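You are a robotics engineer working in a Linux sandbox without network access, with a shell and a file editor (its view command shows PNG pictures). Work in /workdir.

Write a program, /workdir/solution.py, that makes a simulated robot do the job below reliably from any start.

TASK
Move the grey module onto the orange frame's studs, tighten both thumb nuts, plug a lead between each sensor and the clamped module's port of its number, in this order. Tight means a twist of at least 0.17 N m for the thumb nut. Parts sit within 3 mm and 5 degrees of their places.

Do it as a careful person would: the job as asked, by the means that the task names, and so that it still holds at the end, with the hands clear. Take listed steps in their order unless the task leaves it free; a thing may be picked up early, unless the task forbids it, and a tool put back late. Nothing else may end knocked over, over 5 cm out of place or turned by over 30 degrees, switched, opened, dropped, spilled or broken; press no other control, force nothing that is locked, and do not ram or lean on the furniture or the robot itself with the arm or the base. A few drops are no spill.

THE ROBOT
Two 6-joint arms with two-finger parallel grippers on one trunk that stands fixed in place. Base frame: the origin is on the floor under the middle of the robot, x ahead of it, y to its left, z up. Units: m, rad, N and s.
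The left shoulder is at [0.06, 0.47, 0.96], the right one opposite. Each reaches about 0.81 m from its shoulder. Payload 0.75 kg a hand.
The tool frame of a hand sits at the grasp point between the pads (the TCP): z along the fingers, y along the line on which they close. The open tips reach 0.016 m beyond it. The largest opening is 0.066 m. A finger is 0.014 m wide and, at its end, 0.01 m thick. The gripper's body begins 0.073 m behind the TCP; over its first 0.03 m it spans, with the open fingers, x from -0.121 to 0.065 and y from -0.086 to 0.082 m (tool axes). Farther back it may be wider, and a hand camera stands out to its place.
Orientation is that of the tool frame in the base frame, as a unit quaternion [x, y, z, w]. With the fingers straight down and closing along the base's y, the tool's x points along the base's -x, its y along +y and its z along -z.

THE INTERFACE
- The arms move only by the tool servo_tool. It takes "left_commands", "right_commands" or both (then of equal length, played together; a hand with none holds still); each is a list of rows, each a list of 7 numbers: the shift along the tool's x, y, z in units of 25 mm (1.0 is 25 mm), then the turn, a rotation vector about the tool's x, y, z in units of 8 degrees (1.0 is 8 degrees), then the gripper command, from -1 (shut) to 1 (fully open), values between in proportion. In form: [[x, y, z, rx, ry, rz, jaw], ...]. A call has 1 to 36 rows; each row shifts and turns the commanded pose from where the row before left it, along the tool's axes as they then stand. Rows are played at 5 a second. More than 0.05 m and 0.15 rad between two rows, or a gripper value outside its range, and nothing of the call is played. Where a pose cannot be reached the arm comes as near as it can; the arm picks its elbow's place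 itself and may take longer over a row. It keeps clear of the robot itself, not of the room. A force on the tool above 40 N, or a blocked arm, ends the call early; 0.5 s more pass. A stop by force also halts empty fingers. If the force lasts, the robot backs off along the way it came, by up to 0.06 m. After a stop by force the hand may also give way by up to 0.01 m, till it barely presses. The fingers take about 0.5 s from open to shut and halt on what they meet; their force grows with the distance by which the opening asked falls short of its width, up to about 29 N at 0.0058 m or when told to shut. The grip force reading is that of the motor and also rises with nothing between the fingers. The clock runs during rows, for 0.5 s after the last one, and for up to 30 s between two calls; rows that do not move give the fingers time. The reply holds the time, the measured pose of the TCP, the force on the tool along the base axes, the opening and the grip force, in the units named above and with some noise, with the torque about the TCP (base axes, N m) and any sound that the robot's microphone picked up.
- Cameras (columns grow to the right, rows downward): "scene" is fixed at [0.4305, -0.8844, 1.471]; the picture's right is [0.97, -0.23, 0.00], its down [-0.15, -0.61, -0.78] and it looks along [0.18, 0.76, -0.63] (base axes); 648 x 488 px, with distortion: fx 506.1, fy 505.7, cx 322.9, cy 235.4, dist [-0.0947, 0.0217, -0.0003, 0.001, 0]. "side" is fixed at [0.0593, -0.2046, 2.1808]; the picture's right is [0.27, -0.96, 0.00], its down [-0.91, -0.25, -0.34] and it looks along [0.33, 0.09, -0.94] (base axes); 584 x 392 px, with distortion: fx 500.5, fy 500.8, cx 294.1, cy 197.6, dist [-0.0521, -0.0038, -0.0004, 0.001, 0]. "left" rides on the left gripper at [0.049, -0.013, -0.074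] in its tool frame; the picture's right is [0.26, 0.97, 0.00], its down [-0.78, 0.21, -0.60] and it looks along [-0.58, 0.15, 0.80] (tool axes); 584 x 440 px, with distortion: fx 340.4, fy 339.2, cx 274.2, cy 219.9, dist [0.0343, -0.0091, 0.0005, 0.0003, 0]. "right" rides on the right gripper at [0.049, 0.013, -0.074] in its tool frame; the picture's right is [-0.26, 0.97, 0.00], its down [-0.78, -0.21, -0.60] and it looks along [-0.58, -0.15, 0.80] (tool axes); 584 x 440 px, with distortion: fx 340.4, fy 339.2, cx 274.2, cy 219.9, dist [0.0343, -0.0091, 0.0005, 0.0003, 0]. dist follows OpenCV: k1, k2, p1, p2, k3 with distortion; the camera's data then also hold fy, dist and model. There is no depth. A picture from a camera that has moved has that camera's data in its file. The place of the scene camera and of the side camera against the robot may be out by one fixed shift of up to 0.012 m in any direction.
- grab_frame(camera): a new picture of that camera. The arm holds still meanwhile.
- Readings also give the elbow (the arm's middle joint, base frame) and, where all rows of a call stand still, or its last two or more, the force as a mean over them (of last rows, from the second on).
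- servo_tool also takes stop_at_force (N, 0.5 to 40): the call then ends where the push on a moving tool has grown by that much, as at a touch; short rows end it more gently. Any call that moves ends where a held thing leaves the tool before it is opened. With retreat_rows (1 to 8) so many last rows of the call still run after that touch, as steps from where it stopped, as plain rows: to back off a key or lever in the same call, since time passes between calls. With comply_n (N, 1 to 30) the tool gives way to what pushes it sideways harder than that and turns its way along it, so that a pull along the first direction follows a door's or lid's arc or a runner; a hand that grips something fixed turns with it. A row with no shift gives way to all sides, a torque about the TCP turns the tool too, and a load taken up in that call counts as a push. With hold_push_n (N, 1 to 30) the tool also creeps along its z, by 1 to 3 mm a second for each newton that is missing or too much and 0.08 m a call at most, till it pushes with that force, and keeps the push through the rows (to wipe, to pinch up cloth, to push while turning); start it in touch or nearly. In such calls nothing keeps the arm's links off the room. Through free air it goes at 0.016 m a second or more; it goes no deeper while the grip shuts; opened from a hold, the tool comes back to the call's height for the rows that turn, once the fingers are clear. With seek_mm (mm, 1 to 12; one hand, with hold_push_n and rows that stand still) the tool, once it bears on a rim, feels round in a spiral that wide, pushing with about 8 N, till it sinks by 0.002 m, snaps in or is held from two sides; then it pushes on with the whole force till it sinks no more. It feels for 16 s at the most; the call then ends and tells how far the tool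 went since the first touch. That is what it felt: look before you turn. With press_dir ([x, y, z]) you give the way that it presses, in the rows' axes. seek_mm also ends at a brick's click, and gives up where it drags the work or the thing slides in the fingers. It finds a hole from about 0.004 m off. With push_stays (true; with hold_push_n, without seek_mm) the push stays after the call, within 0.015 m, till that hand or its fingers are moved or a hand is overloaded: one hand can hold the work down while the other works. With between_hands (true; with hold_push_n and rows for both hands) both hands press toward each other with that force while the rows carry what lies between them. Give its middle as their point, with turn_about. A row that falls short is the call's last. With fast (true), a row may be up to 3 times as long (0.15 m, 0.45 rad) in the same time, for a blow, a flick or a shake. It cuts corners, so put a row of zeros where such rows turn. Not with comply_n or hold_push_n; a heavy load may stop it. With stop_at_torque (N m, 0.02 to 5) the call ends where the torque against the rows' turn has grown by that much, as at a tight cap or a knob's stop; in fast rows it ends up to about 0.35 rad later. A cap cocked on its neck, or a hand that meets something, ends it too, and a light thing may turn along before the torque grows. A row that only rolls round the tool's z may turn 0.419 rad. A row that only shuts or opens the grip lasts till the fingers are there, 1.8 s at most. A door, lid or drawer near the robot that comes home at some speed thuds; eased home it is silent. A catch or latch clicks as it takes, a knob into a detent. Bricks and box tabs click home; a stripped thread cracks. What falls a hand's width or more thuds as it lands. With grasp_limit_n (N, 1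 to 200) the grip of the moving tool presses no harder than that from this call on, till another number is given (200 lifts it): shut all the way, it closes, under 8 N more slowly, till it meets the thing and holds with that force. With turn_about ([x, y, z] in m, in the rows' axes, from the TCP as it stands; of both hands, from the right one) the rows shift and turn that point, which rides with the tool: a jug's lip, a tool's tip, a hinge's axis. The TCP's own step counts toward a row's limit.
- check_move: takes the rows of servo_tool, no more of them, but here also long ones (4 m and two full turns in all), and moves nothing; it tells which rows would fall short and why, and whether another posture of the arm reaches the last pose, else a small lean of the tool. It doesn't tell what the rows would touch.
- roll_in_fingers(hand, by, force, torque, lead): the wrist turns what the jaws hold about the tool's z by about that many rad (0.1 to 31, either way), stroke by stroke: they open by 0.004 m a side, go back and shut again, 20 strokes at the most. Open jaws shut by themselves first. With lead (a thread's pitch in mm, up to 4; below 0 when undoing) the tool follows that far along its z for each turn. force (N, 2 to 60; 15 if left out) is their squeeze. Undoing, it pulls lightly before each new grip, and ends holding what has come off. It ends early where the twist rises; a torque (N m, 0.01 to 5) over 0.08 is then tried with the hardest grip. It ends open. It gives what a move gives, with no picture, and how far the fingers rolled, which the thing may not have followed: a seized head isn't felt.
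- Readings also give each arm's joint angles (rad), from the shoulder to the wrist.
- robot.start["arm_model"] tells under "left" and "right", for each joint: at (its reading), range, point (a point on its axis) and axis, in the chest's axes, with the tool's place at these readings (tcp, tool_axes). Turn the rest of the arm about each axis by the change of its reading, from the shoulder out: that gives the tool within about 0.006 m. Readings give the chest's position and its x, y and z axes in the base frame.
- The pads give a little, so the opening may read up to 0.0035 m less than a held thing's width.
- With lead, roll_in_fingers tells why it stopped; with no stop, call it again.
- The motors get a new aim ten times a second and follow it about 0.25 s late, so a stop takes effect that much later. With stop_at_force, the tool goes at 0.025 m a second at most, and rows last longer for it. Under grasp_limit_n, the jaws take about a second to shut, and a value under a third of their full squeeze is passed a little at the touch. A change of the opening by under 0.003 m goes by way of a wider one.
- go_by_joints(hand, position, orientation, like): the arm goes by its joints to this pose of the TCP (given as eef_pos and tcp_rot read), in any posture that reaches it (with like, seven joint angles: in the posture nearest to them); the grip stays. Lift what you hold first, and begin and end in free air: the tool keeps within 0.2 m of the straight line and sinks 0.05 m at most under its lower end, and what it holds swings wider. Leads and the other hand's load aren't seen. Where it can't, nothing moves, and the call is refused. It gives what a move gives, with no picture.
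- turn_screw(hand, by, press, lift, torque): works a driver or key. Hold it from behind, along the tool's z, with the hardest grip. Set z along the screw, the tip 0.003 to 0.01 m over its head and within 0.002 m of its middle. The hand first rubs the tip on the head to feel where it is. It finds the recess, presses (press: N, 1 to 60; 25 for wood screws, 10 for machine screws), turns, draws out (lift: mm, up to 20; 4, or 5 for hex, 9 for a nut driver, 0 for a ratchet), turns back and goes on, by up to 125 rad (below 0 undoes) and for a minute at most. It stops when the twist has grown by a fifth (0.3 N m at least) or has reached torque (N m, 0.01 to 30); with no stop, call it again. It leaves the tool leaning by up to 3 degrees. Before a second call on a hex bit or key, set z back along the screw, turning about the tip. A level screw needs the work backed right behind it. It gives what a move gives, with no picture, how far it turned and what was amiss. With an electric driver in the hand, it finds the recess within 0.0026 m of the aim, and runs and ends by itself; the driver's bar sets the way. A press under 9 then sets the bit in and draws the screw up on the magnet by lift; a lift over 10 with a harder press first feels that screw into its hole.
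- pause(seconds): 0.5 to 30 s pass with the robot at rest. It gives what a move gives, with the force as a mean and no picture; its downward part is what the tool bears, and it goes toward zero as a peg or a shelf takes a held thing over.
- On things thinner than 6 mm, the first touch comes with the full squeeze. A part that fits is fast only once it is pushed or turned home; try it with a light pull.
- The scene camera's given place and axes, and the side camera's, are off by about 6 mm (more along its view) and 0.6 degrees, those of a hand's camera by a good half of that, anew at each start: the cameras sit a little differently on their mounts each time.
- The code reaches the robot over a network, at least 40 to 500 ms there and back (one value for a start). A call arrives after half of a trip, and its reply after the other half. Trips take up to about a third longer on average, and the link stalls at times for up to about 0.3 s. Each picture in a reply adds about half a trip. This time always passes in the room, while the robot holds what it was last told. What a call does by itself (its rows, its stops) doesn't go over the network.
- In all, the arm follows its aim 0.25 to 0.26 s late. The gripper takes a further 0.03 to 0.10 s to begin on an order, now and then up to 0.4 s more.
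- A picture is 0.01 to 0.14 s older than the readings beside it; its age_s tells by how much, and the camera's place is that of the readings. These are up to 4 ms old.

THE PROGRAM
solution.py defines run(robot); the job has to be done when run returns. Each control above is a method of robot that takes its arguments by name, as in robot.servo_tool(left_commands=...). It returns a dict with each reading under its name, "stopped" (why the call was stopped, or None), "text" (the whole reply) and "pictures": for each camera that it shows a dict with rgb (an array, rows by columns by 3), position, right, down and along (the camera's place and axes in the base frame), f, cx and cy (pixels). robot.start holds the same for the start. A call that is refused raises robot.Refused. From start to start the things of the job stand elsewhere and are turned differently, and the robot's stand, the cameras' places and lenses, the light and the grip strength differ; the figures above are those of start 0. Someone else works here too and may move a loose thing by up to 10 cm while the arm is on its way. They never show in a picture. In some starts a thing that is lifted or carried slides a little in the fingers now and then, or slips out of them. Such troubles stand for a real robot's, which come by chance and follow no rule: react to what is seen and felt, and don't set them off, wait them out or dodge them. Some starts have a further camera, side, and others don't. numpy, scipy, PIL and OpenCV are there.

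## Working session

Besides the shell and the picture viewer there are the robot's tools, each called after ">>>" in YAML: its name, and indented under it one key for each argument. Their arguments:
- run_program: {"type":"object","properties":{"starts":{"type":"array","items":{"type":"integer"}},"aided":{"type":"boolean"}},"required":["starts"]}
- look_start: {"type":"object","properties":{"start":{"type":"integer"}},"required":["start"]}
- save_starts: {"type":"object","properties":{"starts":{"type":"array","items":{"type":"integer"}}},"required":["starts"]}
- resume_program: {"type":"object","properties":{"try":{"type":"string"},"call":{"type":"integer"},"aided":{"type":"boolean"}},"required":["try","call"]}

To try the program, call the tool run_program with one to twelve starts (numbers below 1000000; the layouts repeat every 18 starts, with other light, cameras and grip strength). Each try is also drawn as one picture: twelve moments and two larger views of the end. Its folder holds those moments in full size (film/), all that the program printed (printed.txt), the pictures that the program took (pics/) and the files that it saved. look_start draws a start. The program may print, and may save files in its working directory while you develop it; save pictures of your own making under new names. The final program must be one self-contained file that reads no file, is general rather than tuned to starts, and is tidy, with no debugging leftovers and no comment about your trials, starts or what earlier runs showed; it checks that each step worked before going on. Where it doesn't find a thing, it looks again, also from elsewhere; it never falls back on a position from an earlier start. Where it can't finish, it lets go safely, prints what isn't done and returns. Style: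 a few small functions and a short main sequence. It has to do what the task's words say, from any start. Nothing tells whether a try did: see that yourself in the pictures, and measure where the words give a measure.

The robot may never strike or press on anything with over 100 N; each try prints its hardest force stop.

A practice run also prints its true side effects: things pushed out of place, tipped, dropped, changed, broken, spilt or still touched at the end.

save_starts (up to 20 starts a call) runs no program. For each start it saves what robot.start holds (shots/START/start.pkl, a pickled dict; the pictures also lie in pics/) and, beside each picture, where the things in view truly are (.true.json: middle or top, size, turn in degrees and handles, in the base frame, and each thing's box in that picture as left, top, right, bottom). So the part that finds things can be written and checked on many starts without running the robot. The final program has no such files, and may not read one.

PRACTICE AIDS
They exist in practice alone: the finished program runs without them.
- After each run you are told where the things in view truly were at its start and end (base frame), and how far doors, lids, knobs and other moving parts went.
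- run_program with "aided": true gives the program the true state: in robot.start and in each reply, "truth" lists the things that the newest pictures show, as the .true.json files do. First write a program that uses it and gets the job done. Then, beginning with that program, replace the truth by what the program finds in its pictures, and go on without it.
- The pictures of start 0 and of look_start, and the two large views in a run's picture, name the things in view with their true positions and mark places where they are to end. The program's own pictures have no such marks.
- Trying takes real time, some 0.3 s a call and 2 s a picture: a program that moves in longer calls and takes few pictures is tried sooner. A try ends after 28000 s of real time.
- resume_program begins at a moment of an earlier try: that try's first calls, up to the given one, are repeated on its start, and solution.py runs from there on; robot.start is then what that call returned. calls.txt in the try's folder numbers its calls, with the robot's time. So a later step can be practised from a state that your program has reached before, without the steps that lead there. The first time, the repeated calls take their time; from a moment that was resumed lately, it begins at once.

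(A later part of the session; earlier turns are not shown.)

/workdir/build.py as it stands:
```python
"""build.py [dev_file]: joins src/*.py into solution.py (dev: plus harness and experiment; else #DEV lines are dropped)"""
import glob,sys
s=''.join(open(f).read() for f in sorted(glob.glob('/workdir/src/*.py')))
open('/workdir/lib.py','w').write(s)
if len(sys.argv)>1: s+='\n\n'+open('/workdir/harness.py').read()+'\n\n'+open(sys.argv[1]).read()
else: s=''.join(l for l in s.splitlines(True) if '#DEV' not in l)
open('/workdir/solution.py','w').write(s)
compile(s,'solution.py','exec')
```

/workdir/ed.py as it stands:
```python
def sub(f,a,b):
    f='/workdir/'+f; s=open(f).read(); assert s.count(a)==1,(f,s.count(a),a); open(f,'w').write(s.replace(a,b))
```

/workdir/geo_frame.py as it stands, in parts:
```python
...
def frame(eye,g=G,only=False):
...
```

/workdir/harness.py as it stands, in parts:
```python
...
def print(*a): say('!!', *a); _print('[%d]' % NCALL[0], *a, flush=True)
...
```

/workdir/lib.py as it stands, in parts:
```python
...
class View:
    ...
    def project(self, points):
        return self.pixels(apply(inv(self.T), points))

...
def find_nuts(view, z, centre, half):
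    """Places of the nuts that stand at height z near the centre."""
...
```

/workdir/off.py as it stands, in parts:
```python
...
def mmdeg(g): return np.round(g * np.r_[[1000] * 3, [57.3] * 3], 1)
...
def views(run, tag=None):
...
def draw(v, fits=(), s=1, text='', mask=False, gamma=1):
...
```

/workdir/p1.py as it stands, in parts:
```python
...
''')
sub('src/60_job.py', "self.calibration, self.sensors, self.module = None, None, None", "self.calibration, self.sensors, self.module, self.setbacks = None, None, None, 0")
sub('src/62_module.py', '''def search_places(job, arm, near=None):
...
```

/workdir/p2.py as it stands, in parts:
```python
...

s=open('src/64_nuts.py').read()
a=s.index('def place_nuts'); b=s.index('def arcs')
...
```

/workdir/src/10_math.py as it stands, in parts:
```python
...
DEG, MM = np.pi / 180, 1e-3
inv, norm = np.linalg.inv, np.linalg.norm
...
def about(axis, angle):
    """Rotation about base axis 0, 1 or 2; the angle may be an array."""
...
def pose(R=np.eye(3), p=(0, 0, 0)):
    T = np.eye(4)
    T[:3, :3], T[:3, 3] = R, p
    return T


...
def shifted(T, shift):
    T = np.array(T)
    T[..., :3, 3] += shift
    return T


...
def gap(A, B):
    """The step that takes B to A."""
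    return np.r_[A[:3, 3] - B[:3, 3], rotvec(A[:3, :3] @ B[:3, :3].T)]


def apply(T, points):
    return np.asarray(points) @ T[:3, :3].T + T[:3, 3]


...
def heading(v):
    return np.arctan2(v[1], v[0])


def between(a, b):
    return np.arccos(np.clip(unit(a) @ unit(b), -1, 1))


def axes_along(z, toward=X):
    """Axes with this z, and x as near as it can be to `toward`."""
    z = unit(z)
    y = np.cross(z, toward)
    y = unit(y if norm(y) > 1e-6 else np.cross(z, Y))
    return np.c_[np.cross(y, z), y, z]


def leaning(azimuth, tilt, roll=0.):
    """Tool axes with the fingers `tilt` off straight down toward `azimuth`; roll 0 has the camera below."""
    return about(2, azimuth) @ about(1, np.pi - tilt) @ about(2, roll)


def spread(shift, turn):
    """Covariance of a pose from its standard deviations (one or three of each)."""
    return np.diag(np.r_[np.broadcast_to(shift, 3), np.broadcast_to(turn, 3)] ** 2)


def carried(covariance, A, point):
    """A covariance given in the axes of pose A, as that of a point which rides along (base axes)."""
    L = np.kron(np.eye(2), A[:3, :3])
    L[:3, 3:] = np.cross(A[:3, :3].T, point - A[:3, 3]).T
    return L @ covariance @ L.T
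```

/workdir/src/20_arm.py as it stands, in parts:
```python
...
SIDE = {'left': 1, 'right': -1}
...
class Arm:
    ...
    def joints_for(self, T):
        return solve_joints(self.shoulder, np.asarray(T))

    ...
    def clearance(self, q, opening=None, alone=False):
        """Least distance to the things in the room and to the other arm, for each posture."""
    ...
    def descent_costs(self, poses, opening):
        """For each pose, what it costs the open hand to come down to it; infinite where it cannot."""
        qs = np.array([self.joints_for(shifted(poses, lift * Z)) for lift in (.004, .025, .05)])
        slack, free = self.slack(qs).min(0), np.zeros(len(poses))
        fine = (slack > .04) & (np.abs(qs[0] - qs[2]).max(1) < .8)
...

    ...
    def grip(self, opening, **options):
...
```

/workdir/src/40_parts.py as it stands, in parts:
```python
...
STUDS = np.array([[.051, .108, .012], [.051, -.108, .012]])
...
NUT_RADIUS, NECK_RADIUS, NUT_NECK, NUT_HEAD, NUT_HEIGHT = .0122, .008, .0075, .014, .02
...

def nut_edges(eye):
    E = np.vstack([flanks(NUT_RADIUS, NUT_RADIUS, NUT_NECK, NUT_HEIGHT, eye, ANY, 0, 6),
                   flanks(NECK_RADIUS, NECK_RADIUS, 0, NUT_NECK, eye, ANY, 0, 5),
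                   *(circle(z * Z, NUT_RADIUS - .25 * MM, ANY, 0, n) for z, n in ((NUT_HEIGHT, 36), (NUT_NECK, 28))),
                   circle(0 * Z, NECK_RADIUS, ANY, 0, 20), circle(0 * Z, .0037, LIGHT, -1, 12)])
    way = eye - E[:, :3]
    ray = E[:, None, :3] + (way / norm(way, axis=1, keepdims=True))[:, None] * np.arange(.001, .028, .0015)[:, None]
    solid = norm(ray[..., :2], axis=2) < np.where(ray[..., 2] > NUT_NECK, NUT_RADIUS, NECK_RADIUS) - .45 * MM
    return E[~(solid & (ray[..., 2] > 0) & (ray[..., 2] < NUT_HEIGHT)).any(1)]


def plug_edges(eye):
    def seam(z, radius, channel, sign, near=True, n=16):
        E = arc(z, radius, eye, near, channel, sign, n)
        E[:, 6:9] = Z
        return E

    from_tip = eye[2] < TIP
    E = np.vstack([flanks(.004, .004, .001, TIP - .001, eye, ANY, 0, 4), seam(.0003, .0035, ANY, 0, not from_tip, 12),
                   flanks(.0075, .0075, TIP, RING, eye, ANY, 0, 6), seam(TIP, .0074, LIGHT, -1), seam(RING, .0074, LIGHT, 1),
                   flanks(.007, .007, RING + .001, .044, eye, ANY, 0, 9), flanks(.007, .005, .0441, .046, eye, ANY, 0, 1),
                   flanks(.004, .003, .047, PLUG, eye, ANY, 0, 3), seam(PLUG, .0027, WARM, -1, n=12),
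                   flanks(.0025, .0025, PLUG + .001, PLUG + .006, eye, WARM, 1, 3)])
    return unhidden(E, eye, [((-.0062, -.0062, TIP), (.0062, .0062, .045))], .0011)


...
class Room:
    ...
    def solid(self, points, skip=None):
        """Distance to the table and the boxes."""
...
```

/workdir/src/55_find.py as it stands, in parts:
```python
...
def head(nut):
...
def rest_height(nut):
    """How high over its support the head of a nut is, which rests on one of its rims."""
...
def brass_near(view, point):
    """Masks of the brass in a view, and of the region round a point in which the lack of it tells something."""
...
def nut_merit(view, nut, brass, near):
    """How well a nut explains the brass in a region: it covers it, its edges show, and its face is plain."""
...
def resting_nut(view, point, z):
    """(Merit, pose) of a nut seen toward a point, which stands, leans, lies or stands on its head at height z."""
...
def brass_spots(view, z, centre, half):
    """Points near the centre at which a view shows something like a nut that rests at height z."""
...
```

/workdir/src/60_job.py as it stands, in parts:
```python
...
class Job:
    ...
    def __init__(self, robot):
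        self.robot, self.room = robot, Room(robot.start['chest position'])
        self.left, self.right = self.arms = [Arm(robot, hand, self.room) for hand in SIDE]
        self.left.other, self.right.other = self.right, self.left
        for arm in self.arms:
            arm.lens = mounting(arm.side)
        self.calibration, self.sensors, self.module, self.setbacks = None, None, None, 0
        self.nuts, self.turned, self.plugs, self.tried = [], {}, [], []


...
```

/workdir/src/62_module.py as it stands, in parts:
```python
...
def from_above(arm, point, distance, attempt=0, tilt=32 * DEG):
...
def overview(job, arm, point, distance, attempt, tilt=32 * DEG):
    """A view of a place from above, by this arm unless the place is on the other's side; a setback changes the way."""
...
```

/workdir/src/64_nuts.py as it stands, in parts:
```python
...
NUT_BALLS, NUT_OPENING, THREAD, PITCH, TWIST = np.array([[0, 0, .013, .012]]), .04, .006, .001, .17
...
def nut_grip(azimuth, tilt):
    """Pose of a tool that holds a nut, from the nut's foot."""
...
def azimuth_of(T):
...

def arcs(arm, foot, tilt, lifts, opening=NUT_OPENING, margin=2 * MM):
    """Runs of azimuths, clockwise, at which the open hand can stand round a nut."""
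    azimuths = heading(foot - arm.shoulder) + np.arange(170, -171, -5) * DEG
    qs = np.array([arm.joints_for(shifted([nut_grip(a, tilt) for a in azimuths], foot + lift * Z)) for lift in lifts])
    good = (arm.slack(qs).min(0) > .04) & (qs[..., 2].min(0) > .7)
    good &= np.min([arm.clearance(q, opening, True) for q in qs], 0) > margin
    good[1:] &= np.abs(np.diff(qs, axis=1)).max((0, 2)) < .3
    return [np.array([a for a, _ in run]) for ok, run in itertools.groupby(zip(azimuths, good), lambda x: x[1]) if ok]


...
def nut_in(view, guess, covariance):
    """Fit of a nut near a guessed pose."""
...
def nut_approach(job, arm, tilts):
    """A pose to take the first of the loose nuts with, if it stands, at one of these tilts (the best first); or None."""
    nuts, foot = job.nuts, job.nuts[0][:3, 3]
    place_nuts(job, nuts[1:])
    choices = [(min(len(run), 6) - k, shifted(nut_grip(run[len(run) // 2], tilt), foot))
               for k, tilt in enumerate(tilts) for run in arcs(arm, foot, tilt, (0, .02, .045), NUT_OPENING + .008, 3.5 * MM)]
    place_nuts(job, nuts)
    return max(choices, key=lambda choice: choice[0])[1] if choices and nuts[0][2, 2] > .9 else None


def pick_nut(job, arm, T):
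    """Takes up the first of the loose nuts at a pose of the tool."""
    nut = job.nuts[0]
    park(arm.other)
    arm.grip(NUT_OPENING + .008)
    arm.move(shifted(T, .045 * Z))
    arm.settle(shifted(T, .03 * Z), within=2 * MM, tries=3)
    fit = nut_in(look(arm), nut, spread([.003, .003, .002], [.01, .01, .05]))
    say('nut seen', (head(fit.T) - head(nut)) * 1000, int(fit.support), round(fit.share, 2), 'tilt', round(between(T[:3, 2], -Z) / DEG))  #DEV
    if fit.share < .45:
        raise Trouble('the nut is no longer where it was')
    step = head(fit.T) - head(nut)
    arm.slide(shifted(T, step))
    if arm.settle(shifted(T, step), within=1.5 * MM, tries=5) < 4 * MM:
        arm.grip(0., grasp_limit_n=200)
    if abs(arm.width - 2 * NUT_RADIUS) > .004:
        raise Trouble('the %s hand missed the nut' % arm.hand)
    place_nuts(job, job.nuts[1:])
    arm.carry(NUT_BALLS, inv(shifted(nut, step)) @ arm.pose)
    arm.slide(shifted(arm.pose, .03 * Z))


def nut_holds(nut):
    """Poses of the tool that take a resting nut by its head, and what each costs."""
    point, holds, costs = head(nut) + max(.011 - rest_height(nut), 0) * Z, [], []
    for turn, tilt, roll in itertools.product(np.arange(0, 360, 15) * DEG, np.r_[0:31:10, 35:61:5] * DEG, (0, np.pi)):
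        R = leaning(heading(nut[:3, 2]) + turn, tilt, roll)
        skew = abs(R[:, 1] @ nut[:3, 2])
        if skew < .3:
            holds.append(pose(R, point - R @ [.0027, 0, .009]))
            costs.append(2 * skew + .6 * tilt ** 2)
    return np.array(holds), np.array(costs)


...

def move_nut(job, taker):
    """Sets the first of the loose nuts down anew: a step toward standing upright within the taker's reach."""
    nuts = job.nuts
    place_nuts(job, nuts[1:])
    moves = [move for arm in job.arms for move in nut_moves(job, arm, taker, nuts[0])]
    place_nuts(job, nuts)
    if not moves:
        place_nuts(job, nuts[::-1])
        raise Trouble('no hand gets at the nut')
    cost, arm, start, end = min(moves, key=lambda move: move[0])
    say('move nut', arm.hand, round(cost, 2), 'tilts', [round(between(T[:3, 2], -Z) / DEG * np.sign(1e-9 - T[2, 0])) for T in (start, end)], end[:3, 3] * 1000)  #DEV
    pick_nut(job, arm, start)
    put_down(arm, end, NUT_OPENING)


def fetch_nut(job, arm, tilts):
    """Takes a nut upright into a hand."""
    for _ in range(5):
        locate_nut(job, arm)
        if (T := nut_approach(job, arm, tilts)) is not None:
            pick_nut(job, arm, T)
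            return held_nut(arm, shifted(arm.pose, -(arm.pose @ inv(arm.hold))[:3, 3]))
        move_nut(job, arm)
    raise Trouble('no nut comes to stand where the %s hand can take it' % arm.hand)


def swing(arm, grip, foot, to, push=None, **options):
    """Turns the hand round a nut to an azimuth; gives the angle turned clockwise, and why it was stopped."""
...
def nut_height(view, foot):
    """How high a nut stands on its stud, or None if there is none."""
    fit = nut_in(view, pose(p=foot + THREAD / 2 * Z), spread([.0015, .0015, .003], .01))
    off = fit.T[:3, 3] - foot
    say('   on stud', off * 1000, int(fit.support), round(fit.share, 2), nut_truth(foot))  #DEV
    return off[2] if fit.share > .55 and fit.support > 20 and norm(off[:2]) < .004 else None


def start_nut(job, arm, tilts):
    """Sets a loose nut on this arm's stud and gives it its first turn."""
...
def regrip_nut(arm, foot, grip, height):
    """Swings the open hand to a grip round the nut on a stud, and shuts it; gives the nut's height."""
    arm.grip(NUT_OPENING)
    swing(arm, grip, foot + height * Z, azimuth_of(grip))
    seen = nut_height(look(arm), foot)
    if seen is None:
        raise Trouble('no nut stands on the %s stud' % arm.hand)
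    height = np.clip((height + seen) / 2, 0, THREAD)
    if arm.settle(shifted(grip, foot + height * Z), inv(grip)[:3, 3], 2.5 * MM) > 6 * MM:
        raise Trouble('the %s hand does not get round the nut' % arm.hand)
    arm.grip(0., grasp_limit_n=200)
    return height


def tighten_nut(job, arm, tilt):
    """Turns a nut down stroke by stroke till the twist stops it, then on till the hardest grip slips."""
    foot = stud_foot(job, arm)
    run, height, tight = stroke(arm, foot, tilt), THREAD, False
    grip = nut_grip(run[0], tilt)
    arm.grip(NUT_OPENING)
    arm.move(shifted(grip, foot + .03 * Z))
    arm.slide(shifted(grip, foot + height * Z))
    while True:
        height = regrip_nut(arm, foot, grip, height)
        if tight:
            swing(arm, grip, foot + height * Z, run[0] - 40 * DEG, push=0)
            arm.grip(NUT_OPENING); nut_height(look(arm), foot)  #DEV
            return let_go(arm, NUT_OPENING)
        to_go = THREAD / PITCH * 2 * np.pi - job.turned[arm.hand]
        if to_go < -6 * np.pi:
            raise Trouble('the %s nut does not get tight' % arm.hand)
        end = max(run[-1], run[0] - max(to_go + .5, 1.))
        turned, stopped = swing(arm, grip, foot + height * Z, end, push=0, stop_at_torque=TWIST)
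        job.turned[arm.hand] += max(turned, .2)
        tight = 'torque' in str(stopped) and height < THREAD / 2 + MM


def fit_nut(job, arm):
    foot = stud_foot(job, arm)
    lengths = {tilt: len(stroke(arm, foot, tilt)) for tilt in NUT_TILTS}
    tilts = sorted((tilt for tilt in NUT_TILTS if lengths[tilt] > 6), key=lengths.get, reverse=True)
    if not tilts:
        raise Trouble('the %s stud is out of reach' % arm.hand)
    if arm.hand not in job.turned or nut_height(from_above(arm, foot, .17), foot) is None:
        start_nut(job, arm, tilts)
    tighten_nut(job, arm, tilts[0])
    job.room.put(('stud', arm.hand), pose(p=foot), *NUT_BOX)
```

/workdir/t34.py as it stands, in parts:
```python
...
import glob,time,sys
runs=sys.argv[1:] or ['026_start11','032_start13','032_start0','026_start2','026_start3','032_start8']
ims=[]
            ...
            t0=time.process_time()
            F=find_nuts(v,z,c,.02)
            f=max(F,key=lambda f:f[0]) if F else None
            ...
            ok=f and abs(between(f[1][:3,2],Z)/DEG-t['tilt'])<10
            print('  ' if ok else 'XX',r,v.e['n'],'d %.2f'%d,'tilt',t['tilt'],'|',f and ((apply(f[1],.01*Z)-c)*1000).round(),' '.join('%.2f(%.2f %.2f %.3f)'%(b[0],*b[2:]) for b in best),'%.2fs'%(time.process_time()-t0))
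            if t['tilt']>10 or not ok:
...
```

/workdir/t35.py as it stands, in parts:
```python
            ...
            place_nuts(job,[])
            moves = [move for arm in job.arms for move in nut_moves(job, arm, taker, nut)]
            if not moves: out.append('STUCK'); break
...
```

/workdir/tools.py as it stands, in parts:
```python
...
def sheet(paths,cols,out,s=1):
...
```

```bash
cd /workdir && cat > p3.py <<'EOF'
from ed import sub
s=open('src/64_nuts.py').read()
a=s.index('def nut_holds'); b=s.index('def move_nut')
s=s[:a]+'''def nut_hold(nut, turn, tilt, roll):
    """Pose of a tool that holds a resting nut by its head; with no turn the fingers lean toward the neck."""
    R = leaning(heading(-nut[:3, 2]) + turn * DEG, tilt * DEG, roll * DEG)
    return pose(R, head(nut) + max(.011 - rest_height(nut), 0) * Z - R @ [.0027, 0, .009])


def nut_rests(job, taker, nut):
    """Poses in which a nut may be set down, and how far each is from one that the taker can use.

    A nut on its side can be stood up next if a hand can lean far enough toward its neck."""
    x, rests, costs = job.room.frame[0, 3], [], []
    spots = [((x - .14, 0), 0), ((x - .14, .07), .5), ((x - .05, .33), .2 if taker is job.left else 2), (head(nut)[:2], 3)]
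    for (spot, cost), turn, tilt in itertools.product(spots, np.arange(0, 360, 15) * DEG, (0, 90, -90, 180)):
        R, spot = about(2, turn) @ about(0, tilt * DEG), np.r_[spot, job.room.table]
        if job.room.solid(spot + .02 * Z) > .019:
            rests.append(pose(R, spot + rest_height(R) * Z - NUT_HEAD * R[:, 2]))
            costs.append(cost + {0: 0, 180: 12}.get(tilt, 4))
    onward = np.min([arm.descent_costs([nut_hold(rest, 0, *lean) for rest in rests], NUT_OPENING)
                     for arm in job.arms for lean in ((35, 180), (55, 0))], 0)
    rests = np.array(rests)
    return rests, costs + np.minimum(onward, 5) * (np.abs(rests[:, 2, 2]) < .5)


def nut_moves(arm, nut, rests, needs):
    """The ways (cost, arm, where to take it, where to let go) in which an arm can set a nut down anew."""
    leans = np.array(list(itertools.product(range(0, 360, 15), (0, 10, 20, 30, 35, 40, 50, 55, 60), (0, 180))))
    holds = np.array([nut_hold(nut, *lean) for lean in leans])
    skews = np.abs(holds[:, :3, 1] @ nut[:3, 2])
    costs = arm.descent_costs(holds, NUT_OPENING) + .6 * (leans[:, 1] * DEG) ** 2 + 2 * skews + 10 * (skews > .3)
    for T, cost in zip(holds[costs < costs.min() + 4], costs[costs < costs.min() + 4]):
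        held = inv(T) @ nut
        ends = rests @ inv(pose(axes_along(held[:3, 2] * [1, 0, 1] + 1e-6 * X, Y), head(held)) @ pose(p=-NUT_HEAD * Z))
        tilts = np.arccos(np.clip(-ends[:, 2, 2], -1, 1))
        ends, total = ends[tilts < 1.06], (cost + needs + .6 * tilts ** 2)[tilts < 1.06]
        total += arm.descent_costs(ends, NUT_OPENING) + .1 * np.abs(arm.joints_for(ends) - arm.joints_for(T)).sum(1)
        if total.min(initial=np.inf) < np.inf:
            yield total.min(), arm, T, ends[total.argmin()]


'''+s[b:]
s=s.replace('''    moves = [move for arm in job.arms for move in nut_moves(job, arm, taker, nuts[0])]
''','''    rests = nut_rests(job, taker, nuts[0])
    moves = [move for arm in job.arms for move in nut_moves(arm, nuts[0], *rests)]
''')
s=s.replace("NUT_OPENING + .008, 3.5 * MM)","3.5 * MM)").replace("def arcs(arm, foot, tilt, lifts, opening=NUT_OPENING, margin=2 * MM):","def arcs(arm, foot, tilt, lifts, margin=2 * MM):").replace("arm.clearance(q, opening, True) for q in qs], 0) > margin","arm.clearance(q, NUT_OPENING, True) for q in qs], 0) > margin")
s=s.replace("arm.grip(NUT_OPENING + .008)","arm.grip(NUT_OPENING)")
s=s.replace("    if abs(arm.width - 2 * NUT_RADIUS) > .004:\n","    if not NUT_HEIGHT - .003 < arm.width < 2 * NUT_RADIUS + .005:\n")
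open('src/64_nuts.py','w').write(s)
sub('t35.py',"moves = [move for arm in job.arms for move in nut_moves(job, arm, taker, nut)]","rests=nut_rests(job,taker,nut); moves = [move for arm in job.arms for move in nut_moves(arm, nut, *rests)]")
EOF
python3 p3.py;  python3 t35.py '[0,5,9,11]'
```

```text
0 left [ -1. 273. -42.] 0 OK 0.2s
0 right [-70.  -1.   0.] 180 r 10.7 [-30, 60]->90 y-0.00 l 5.3 [-10, -10]->90 y0.07 l 1.1 [-40, 50]->0 y0.00 OK 8.3s
0 left [-117.  283.  -42.] 55 l 0.5 [30, -25]->0 y-0.00 OK 4.2s
0 right [ 36. 177. -42.] 90 l 17.1 [20, 20]->90 y0.07 l 1.1 [-40, 50]->0 y0.00 OK 5.7s
0 left [ 133. -228.  -42.] 90 r 1.7 [-35, 55]->0 y0.00 OK 1.5s
0 right [-149.  103.  -42.] 90 l 4.8 [0, 0]->90 y0.08 l 1.1 [-40, 50]->0 y0.00 OK 7.5s
0 left [  26. -107.    0.] 55 r 0.6 [30, -25]->0 y0.00 OK 1.4s
0 right [  95. -145.    0.] 180 r 10.1 [-40, 50]->90 y0.00 l 5.1 [-10, -10]->90 y0.07 l 1.1 [-40, 50]->0 y0.00 OK 8.3s
0 left [112. 224. -42.] 180 l 5.6 [-40, 50]->90 y0.34 l 1.2 [-40, 50]->0 y0.00 OK 5.1s
0 right [ -80. -246.  -42.] 180 r 8.1 [50, -40]->90 y-0.31 r 1.2 [-40, 50]->0 y0.00 OK 8.9s
0 left [ 68. 210. -42.] 180 l 5.3 [-35, 55]->90 y0.32 l 1.2 [-40, 50]->0 y0.00 OK 5.8s
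0 right [ 41. 193. -42.] 55 l 5.7 [20, -16]->90 y-0.00 r 1.1 [-40, 50]->0 y0.00 OK 3.7s
5 left [-120.   15.  -42.] 55 l 0.8 [20, -35]->0 y0.33 OK 1.5s
5 right [  25. -237.  -42.] 180 r 12.2 [0, 0]->180 y0.00 l 12.0 [0, 0]->180 y0.00 l 12.0 [0, 0]->180 y0.00 l 12.0 [0, 0]->180 y0.00 l 12.0 [0, 0]->180 y0.00 19.1s
5 left [133. 205. -42.] 55 l 2.0 [-10, 44]->0 y0.33 OK 1.2s
5 right [ 104. -216.  -42.] 180 r 12.1 [10, 10]->180 y0.00 r 12.0 [0, 0]->180 y0.00 l 12.0 [0, 0]->180 y0.00 l 12.0 [0, 0]->180 y0.00 l 12.0 [0, 0]->180 y0.00 15.7s
5 left [-46. -76.   0.] 180 r 12.2 [10, 10]->180 y0.00 r 12.0 [0, 0]->180 y0.00 l 12.0 [0, 0]->180 y0.00 l 12.0 [0, 0]->180 y0.00 l 12.0 [0, 0]->180 y0.00 16.3s
5 right [ -31. -192.  -42.] 0 OK 0.3s
5 left [-44. 149.   0.] 90 l 13.2 [-55, 35]->0 y0.33 OK 5.5s
5 right [116.  98. -42.] 90 STUCK 1.1s
5 left [ -90. -109.    0.] 0 OK 0.3s
5 right [-85. 170. -42.] 0 l 0.2 [0, 0]->0 y-0.00 OK 2.9s
5 left [-20.  73.   0.] 55 l 4.6 [20, -15]->90 y0.34 l 1.4 [-40, 50]->0 y0.33 OK 6.0s
5 right [-50.  -3.   0.] 180 r 12.1 [0, 0]->180 y0.00 l 12.0 [0, 0]->180 y0.00 l 12.0 [0, 0]->180 y0.00 l 12.0 [0, 0]->180 y0.00 l 12.0 [0, 0]->180 y0.00 16.9s
9 left [-134. -138.  -42.] 55 r 0.5 [35, -20]->0 y0.00 OK 1.8s
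9 right [-67.  67.   0.] 55 l 11.7 [-20, 25]->0 y0.00 OK 1.7s
9 left [ 86. 185. -42.] 90 l 16.6 [30, 0]->60 y0.34 l 0.8 [30, -30]->0 y-0.00 OK 5.4s
9 right [133. 129. -42.] 180 STUCK 0.7s
9 left [-145.   19.  -42.] 90 l 4.5 [10, 10]->90 y-0.01 l 1.3 [60, -30]->0 y-0.00 OK 5.7s
9 right [ -3. 182. -42.] 0 l 0.2 [10, 10]->0 y0.00 OK 3.6s
9 left [-37. -88.   0.] 0 r 0.2 [20, 20]->0 y-0.00 OK 1.1s
9 right [-129.  153.  -42.] 90 l 1.8 [-40, 50]->0 y0.00 OK 2.0s
9 left [-93. 213. -42.] 0 OK 0.2s
9 right [152.  94. -42.] 180 STUCK 0.7s
9 left [-104.  294.  -42.] 90 l 2.2 [-40, 50]->0 y0.33 OK 2.3s
9 right [  -4. -241.  -42.] 0 OK 0.2s
11 left [-101.  248.  -42.] 55 l 0.9 [-40, 15]->0 y0.00 OK 2.8s
11 right [ 160. -106.  -42.] 0 r 1.6 [35, 35]->0 y0.00 OK 0.8s
11 left [ 30. 193. -42.] 90 l 2.1 [50, -40]->0 y0.33 OK 1.6s
11 right [  81. -235.  -42.] 90 r 1.9 [-40, 50]->0 y-0.00 OK 1.9s
11 left [ 30. 224. -42.] 0 OK 0.2s
11 right [-75. 181. -42.] 90 l 2.0 [-40, 50]->0 y0.00 OK 3.1s
11 left [-145.  280.  -42.] 55 l 0.7 [-20, 35]->0 y0.00 OK 3.1s
11 right [ 5. 86.  0.] 90 l 7.1 [-20, -20]->90 y0.32 l 1.8 [60, -30]->0 y0.07 OK 4.8s
11 left [ 144. -165.  -42.] 90 r 5.4 [20, 20]->90 y0.08 l 1.5 [-30, 60]->0 y0.33 OK 3.6s
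11 right [-122.  145.  -42.] 180 l 12.2 [0, 0]->180 y-0.00 l 7.7 [50, -40]->90 y0.33 l 1.9 [-40, 50]->0 y0.07 OK 12.8s
11 left [-155. -154.  -42.] 55 r 0.6 [-20, 35]->0 y0.00 OK 3.0s
11 right [ 93. 119.   0.] 180 l 7.1 [50, -40]->90 y0.34 l 1.8 [-40, 50]->0 y0.00 OK 9.3s
```

```bash
cd /workdir && python3 - <<'EOF'
from ed import sub
sub('src/64_nuts.py',"(np.abs(rests[:, 2, 2]) < .5)","(rests[:, 2, 2] < .5)")
sub('src/64_nuts.py',"A nut on its side can be stood up next if a hand can lean far enough toward its neck.","A toppled nut can be turned next if a hand can lean far enough toward its neck.")
sub('src/64_nuts.py',"    for _ in range(5):\n        locate_nut","    for _ in range(6):\n        locate_nut")
sub('src/64_nuts.py',"180: 12}","180: 10}")
EOF
python3 t35.py '[5,8,14,4]' | grep -v ' 0 OK'; python3 - <<'EOF'
import re
s=open('/workdir/t34.py').read()
s=s.replace("F=find_nuts(v,z,c,.02)","F=[resting_nut(v,p,z) for p in brass_spots(v,z,c,.02)]")
s=s.replace("' '.join('%.2f(%.2f %.2f %.3f)'%(b[0],*b[2:]) for b in best)","' '.join('%.2f'%b[0] for b in best)")
open('/workdir/t34.py','w').write(s)
EOF
python3 t34.py | awk '/XX/ || !/tilt 0/' | tail -40
```

```text
5 right [-70.  -1.   0.] 180 l 12.5 [-20, -20]->180 y0.33 l 7.1 [-40, 50]->90 y0.32 l 3.1 [-40, 50]->0 y0.33 l 0.3 [0, 0]->0 y-0.00 OK 24.0s
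5 left [-117.  283.  -42.] 55 l 0.8 [-40, 15]->0 y0.00 OK 2.8s
5 right [ 36. 177. -42.] 90 l 6.3 [0, 0]->90 y0.34 l 3.1 [-40, 50]->0 y0.33 l 0.3 [0, 0]->0 y-0.00 OK 16.1s
5 left [ 133. -228.  -42.] 90 r 4.6 [50, -40]->0 y-0.28 r 0.1 [10, 10]->0 y0.00 OK 4.4s
5 right [-149.  103.  -42.] 90 l 6.2 [0, 0]->90 y0.33 l 3.1 [-40, 50]->0 y0.33 l 0.3 [0, 0]->0 y-0.00 OK 15.2s
5 left [  26. -107.    0.] 55 r 1.3 [-40, 14]->0 y-0.00 OK 1.5s
5 right [  95. -145.    0.] 180 r 15.1 [0, 0]->180 y-0.00 l 12.3 [0, 0]->180 y0.33 l 7.1 [-40, 50]->90 y0.32 l 3.1 [-40, 50]->0 y0.33 l 0.3 [0, 0]->0 y-0.00 34.8s
5 left [112. 224. -42.] 180 l 5.4 [50, -40]->90 y0.32 l 1.3 [-40, 50]->0 y0.33 OK 9.3s
5 right [ -80. -246.  -42.] 180 r 8.2 [50, -40]->90 y-0.31 r 4.4 [-35, 55]->0 y-0.30 OK 12.0s
5 left [ 68. 210. -42.] 180 l 5.4 [50, -40]->90 y0.34 l 1.3 [-40, 50]->0 y0.33 OK 11.5s
5 right [ 41. 193. -42.] 55 l 1.5 [40, -14]->0 y0.00 OK 2.2s
8 left [-120.   15.  -42.] 55 r 0.8 [35, -20]->0 y0.00 OK 1.7s
8 right [  25. -237.  -42.] 180 r 6.6 [60, -30]->90 y0.06 l 1.6 [-40, 50]->0 y0.07 OK 10.0s
8 left [133. 205. -42.] 55 l 6.0 [-20, 16]->90 y0.34 l 1.3 [50, -40]->0 y0.33 OK 4.3s
8 right [ 104. -216.  -42.] 180 r 6.6 [60, -30]->90 y0.06 l 1.6 [-40, 50]->0 y0.07 OK 6.2s
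8 left [-46. -76.   0.] 180 r 11.0 [10, 10]->180 y0.07 l 5.4 [-40, 50]->90 y0.32 l 1.3 [-40, 50]->0 y0.33 OK 12.0s
8 left [-44. 149.   0.] 90 l 13.2 [-55, 35]->0 y0.00 OK 3.9s
8 right [116.  98. -42.] 90 STUCK 0.8s
8 left [ -90. -109.    0.] 0 r 0.2 [0, 0]->0 y0.00 OK 2.1s
8 right [-85. 170. -42.] 0 l 0.1 [0, 0]->0 y-0.00 OK 2.5s
8 left [-20.  73.   0.] 55 l 4.6 [30, -5]->90 y0.34 l 1.3 [-40, 50]->0 y0.33 OK 5.3s
8 right [-50.  -3.   0.] 180 r 10.9 [10, 10]->180 y0.07 l 5.7 [50, -40]->90 y0.08 l 1.8 [-30, 60]->0 y0.07 OK 12.4s
14 left [-134. -138.  -42.] 55 r 0.5 [-35, 20]->0 y-0.00 OK 1.6s
14 right [-67.  67.   0.] 55 l 11.7 [-20, 25]->0 y-0.00 OK 2.0s
14 left [ 86. 185. -42.] 90 l 5.1 [0, 0]->90 y0.34 l 1.3 [50, -40]->0 y0.33 OK 5.0s
14 right [133. 129. -42.] 180 STUCK 0.8s
14 left [-145.   19.  -42.] 90 l 4.5 [10, 10]->90 y0.32 l 1.4 [-40, 50]->0 y0.33 OK 6.0s
14 right [ -3. 182. -42.] 0 l 0.1 [0, 0]->0 y-0.00 OK 3.6s
14 left [-37. -88.   0.] 0 r 0.1 [0, 0]->0 y-0.00 OK 1.4s
14 right [-129.  153.  -42.] 90 l 3.8 [50, -40]->0 y0.07 OK 2.5s
14 right [152.  94. -42.] 180 STUCK 1.0s
14 left [-104.  294.  -42.] 90 l 2.6 [-40, 50]->0 y0.33 OK 2.3s
4 left [-101.  248.  -42.] 55 l 1.0 [-10, 45]->0 y0.00 OK 2.4s
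4 left [ 30. 193. -42.] 90 l 2.3 [50, -40]->0 y0.33 OK 2.0s
4 right [  81. -235.  -42.] 90 r 2.2 [-40, 50]->0 y-0.00 OK 2.2s
4 right [-75. 181. -42.] 90 l 2.0 [-40, 50]->0 y0.00 OK 2.2s
4 left [-145.  280.  -42.] 55 l 0.7 [-20, 35]->0 y0.00 OK 2.7s
4 right [ 5. 86.  0.] 90 l 7.1 [-20, -20]->90 y0.32 l 1.9 [60, -30]->0 y0.07 OK 5.3s
4 left [ 144. -165.  -42.] 90 r 4.8 [20, 20]->90 y0.08 l 1.5 [-30, 60]->0 y0.33 OK 3.6s
4 right [-122.  145.  -42.] 180 l 10.8 [-10, -10]->180 y0.07 l 7.3 [-30, 60]->90 y0.34 l 1.8 [-40, 50]->0 y0.00 OK 11.1s
4 left [-155. -154.  -42.] 55 r 0.7 [-20, 35]->0 y-0.00 OK 2.3s
4 right [ 93. 119.   0.] 180 l 7.1 [-30, 60]->90 y0.32 l 1.9 [60, -30]->0 y0.07 OK 6.6s
   026_start11 118 d 0.17 tilt 180 | [ 1.  4. -5.] 0.54 0.90 0.65 0.80 0.82s
XX 026_start11 121 d 0.36 tilt 180 | [-3. 14. -1.] 0.33 0.17 0.52 0.35 2.05s
   026_start11 139 d 0.14 tilt 180 | [ 0.  7. -5.] 0.44 0.89 0.71 0.74 0.96s
XX 026_start11 165 d 0.17 tilt 180 | [24. 34. -2.] 0.85 0.59 0.72 0.68 1.55s
   026_start11 239 d 0.26 tilt 180 | [ 3.  9. -0.] 0.59 0.97 0.79 0.87 0.69s
   032_start13 297 d 0.30 tilt 55 | [-4. -1.  2.] 0.58 0.73 0.88 0.76 0.81s
   032_start13 299 d 0.16 tilt 55 | [-5.  1.  2.] 0.25 0.62 0.92 0.77 0.84s
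   032_start13 314 d 0.29 tilt 90 | [-5.  0.  1.] 0.29 0.72 0.68 0.88 0.82s
   032_start13 316 d 0.16 tilt 90 | [-6.  1.  0.] 0.29 0.77 0.53 0.91 0.80s
   032_start13 328 d 0.30 tilt 90 | [-5.  2.  1.] 0.32 0.75 0.73 0.88 0.68s
   032_start13 346 d 0.29 tilt 90 | [-6.  1.  1.] 0.35 0.75 0.70 0.84 0.84s
   032_start13 348 d 0.16 tilt 90 | [-5.  1.  0.] 0.23 0.79 0.60 0.92 0.96s
   032_start13 360 d 0.30 tilt 90 | [-5.  1.  1.] 0.36 0.75 0.71 0.88 0.95s
XX 026_start2 237 d 0.16 tilt 0 | [-5. -3. -2.] 0.75 0.77 0.68 0.73 0.92s
```

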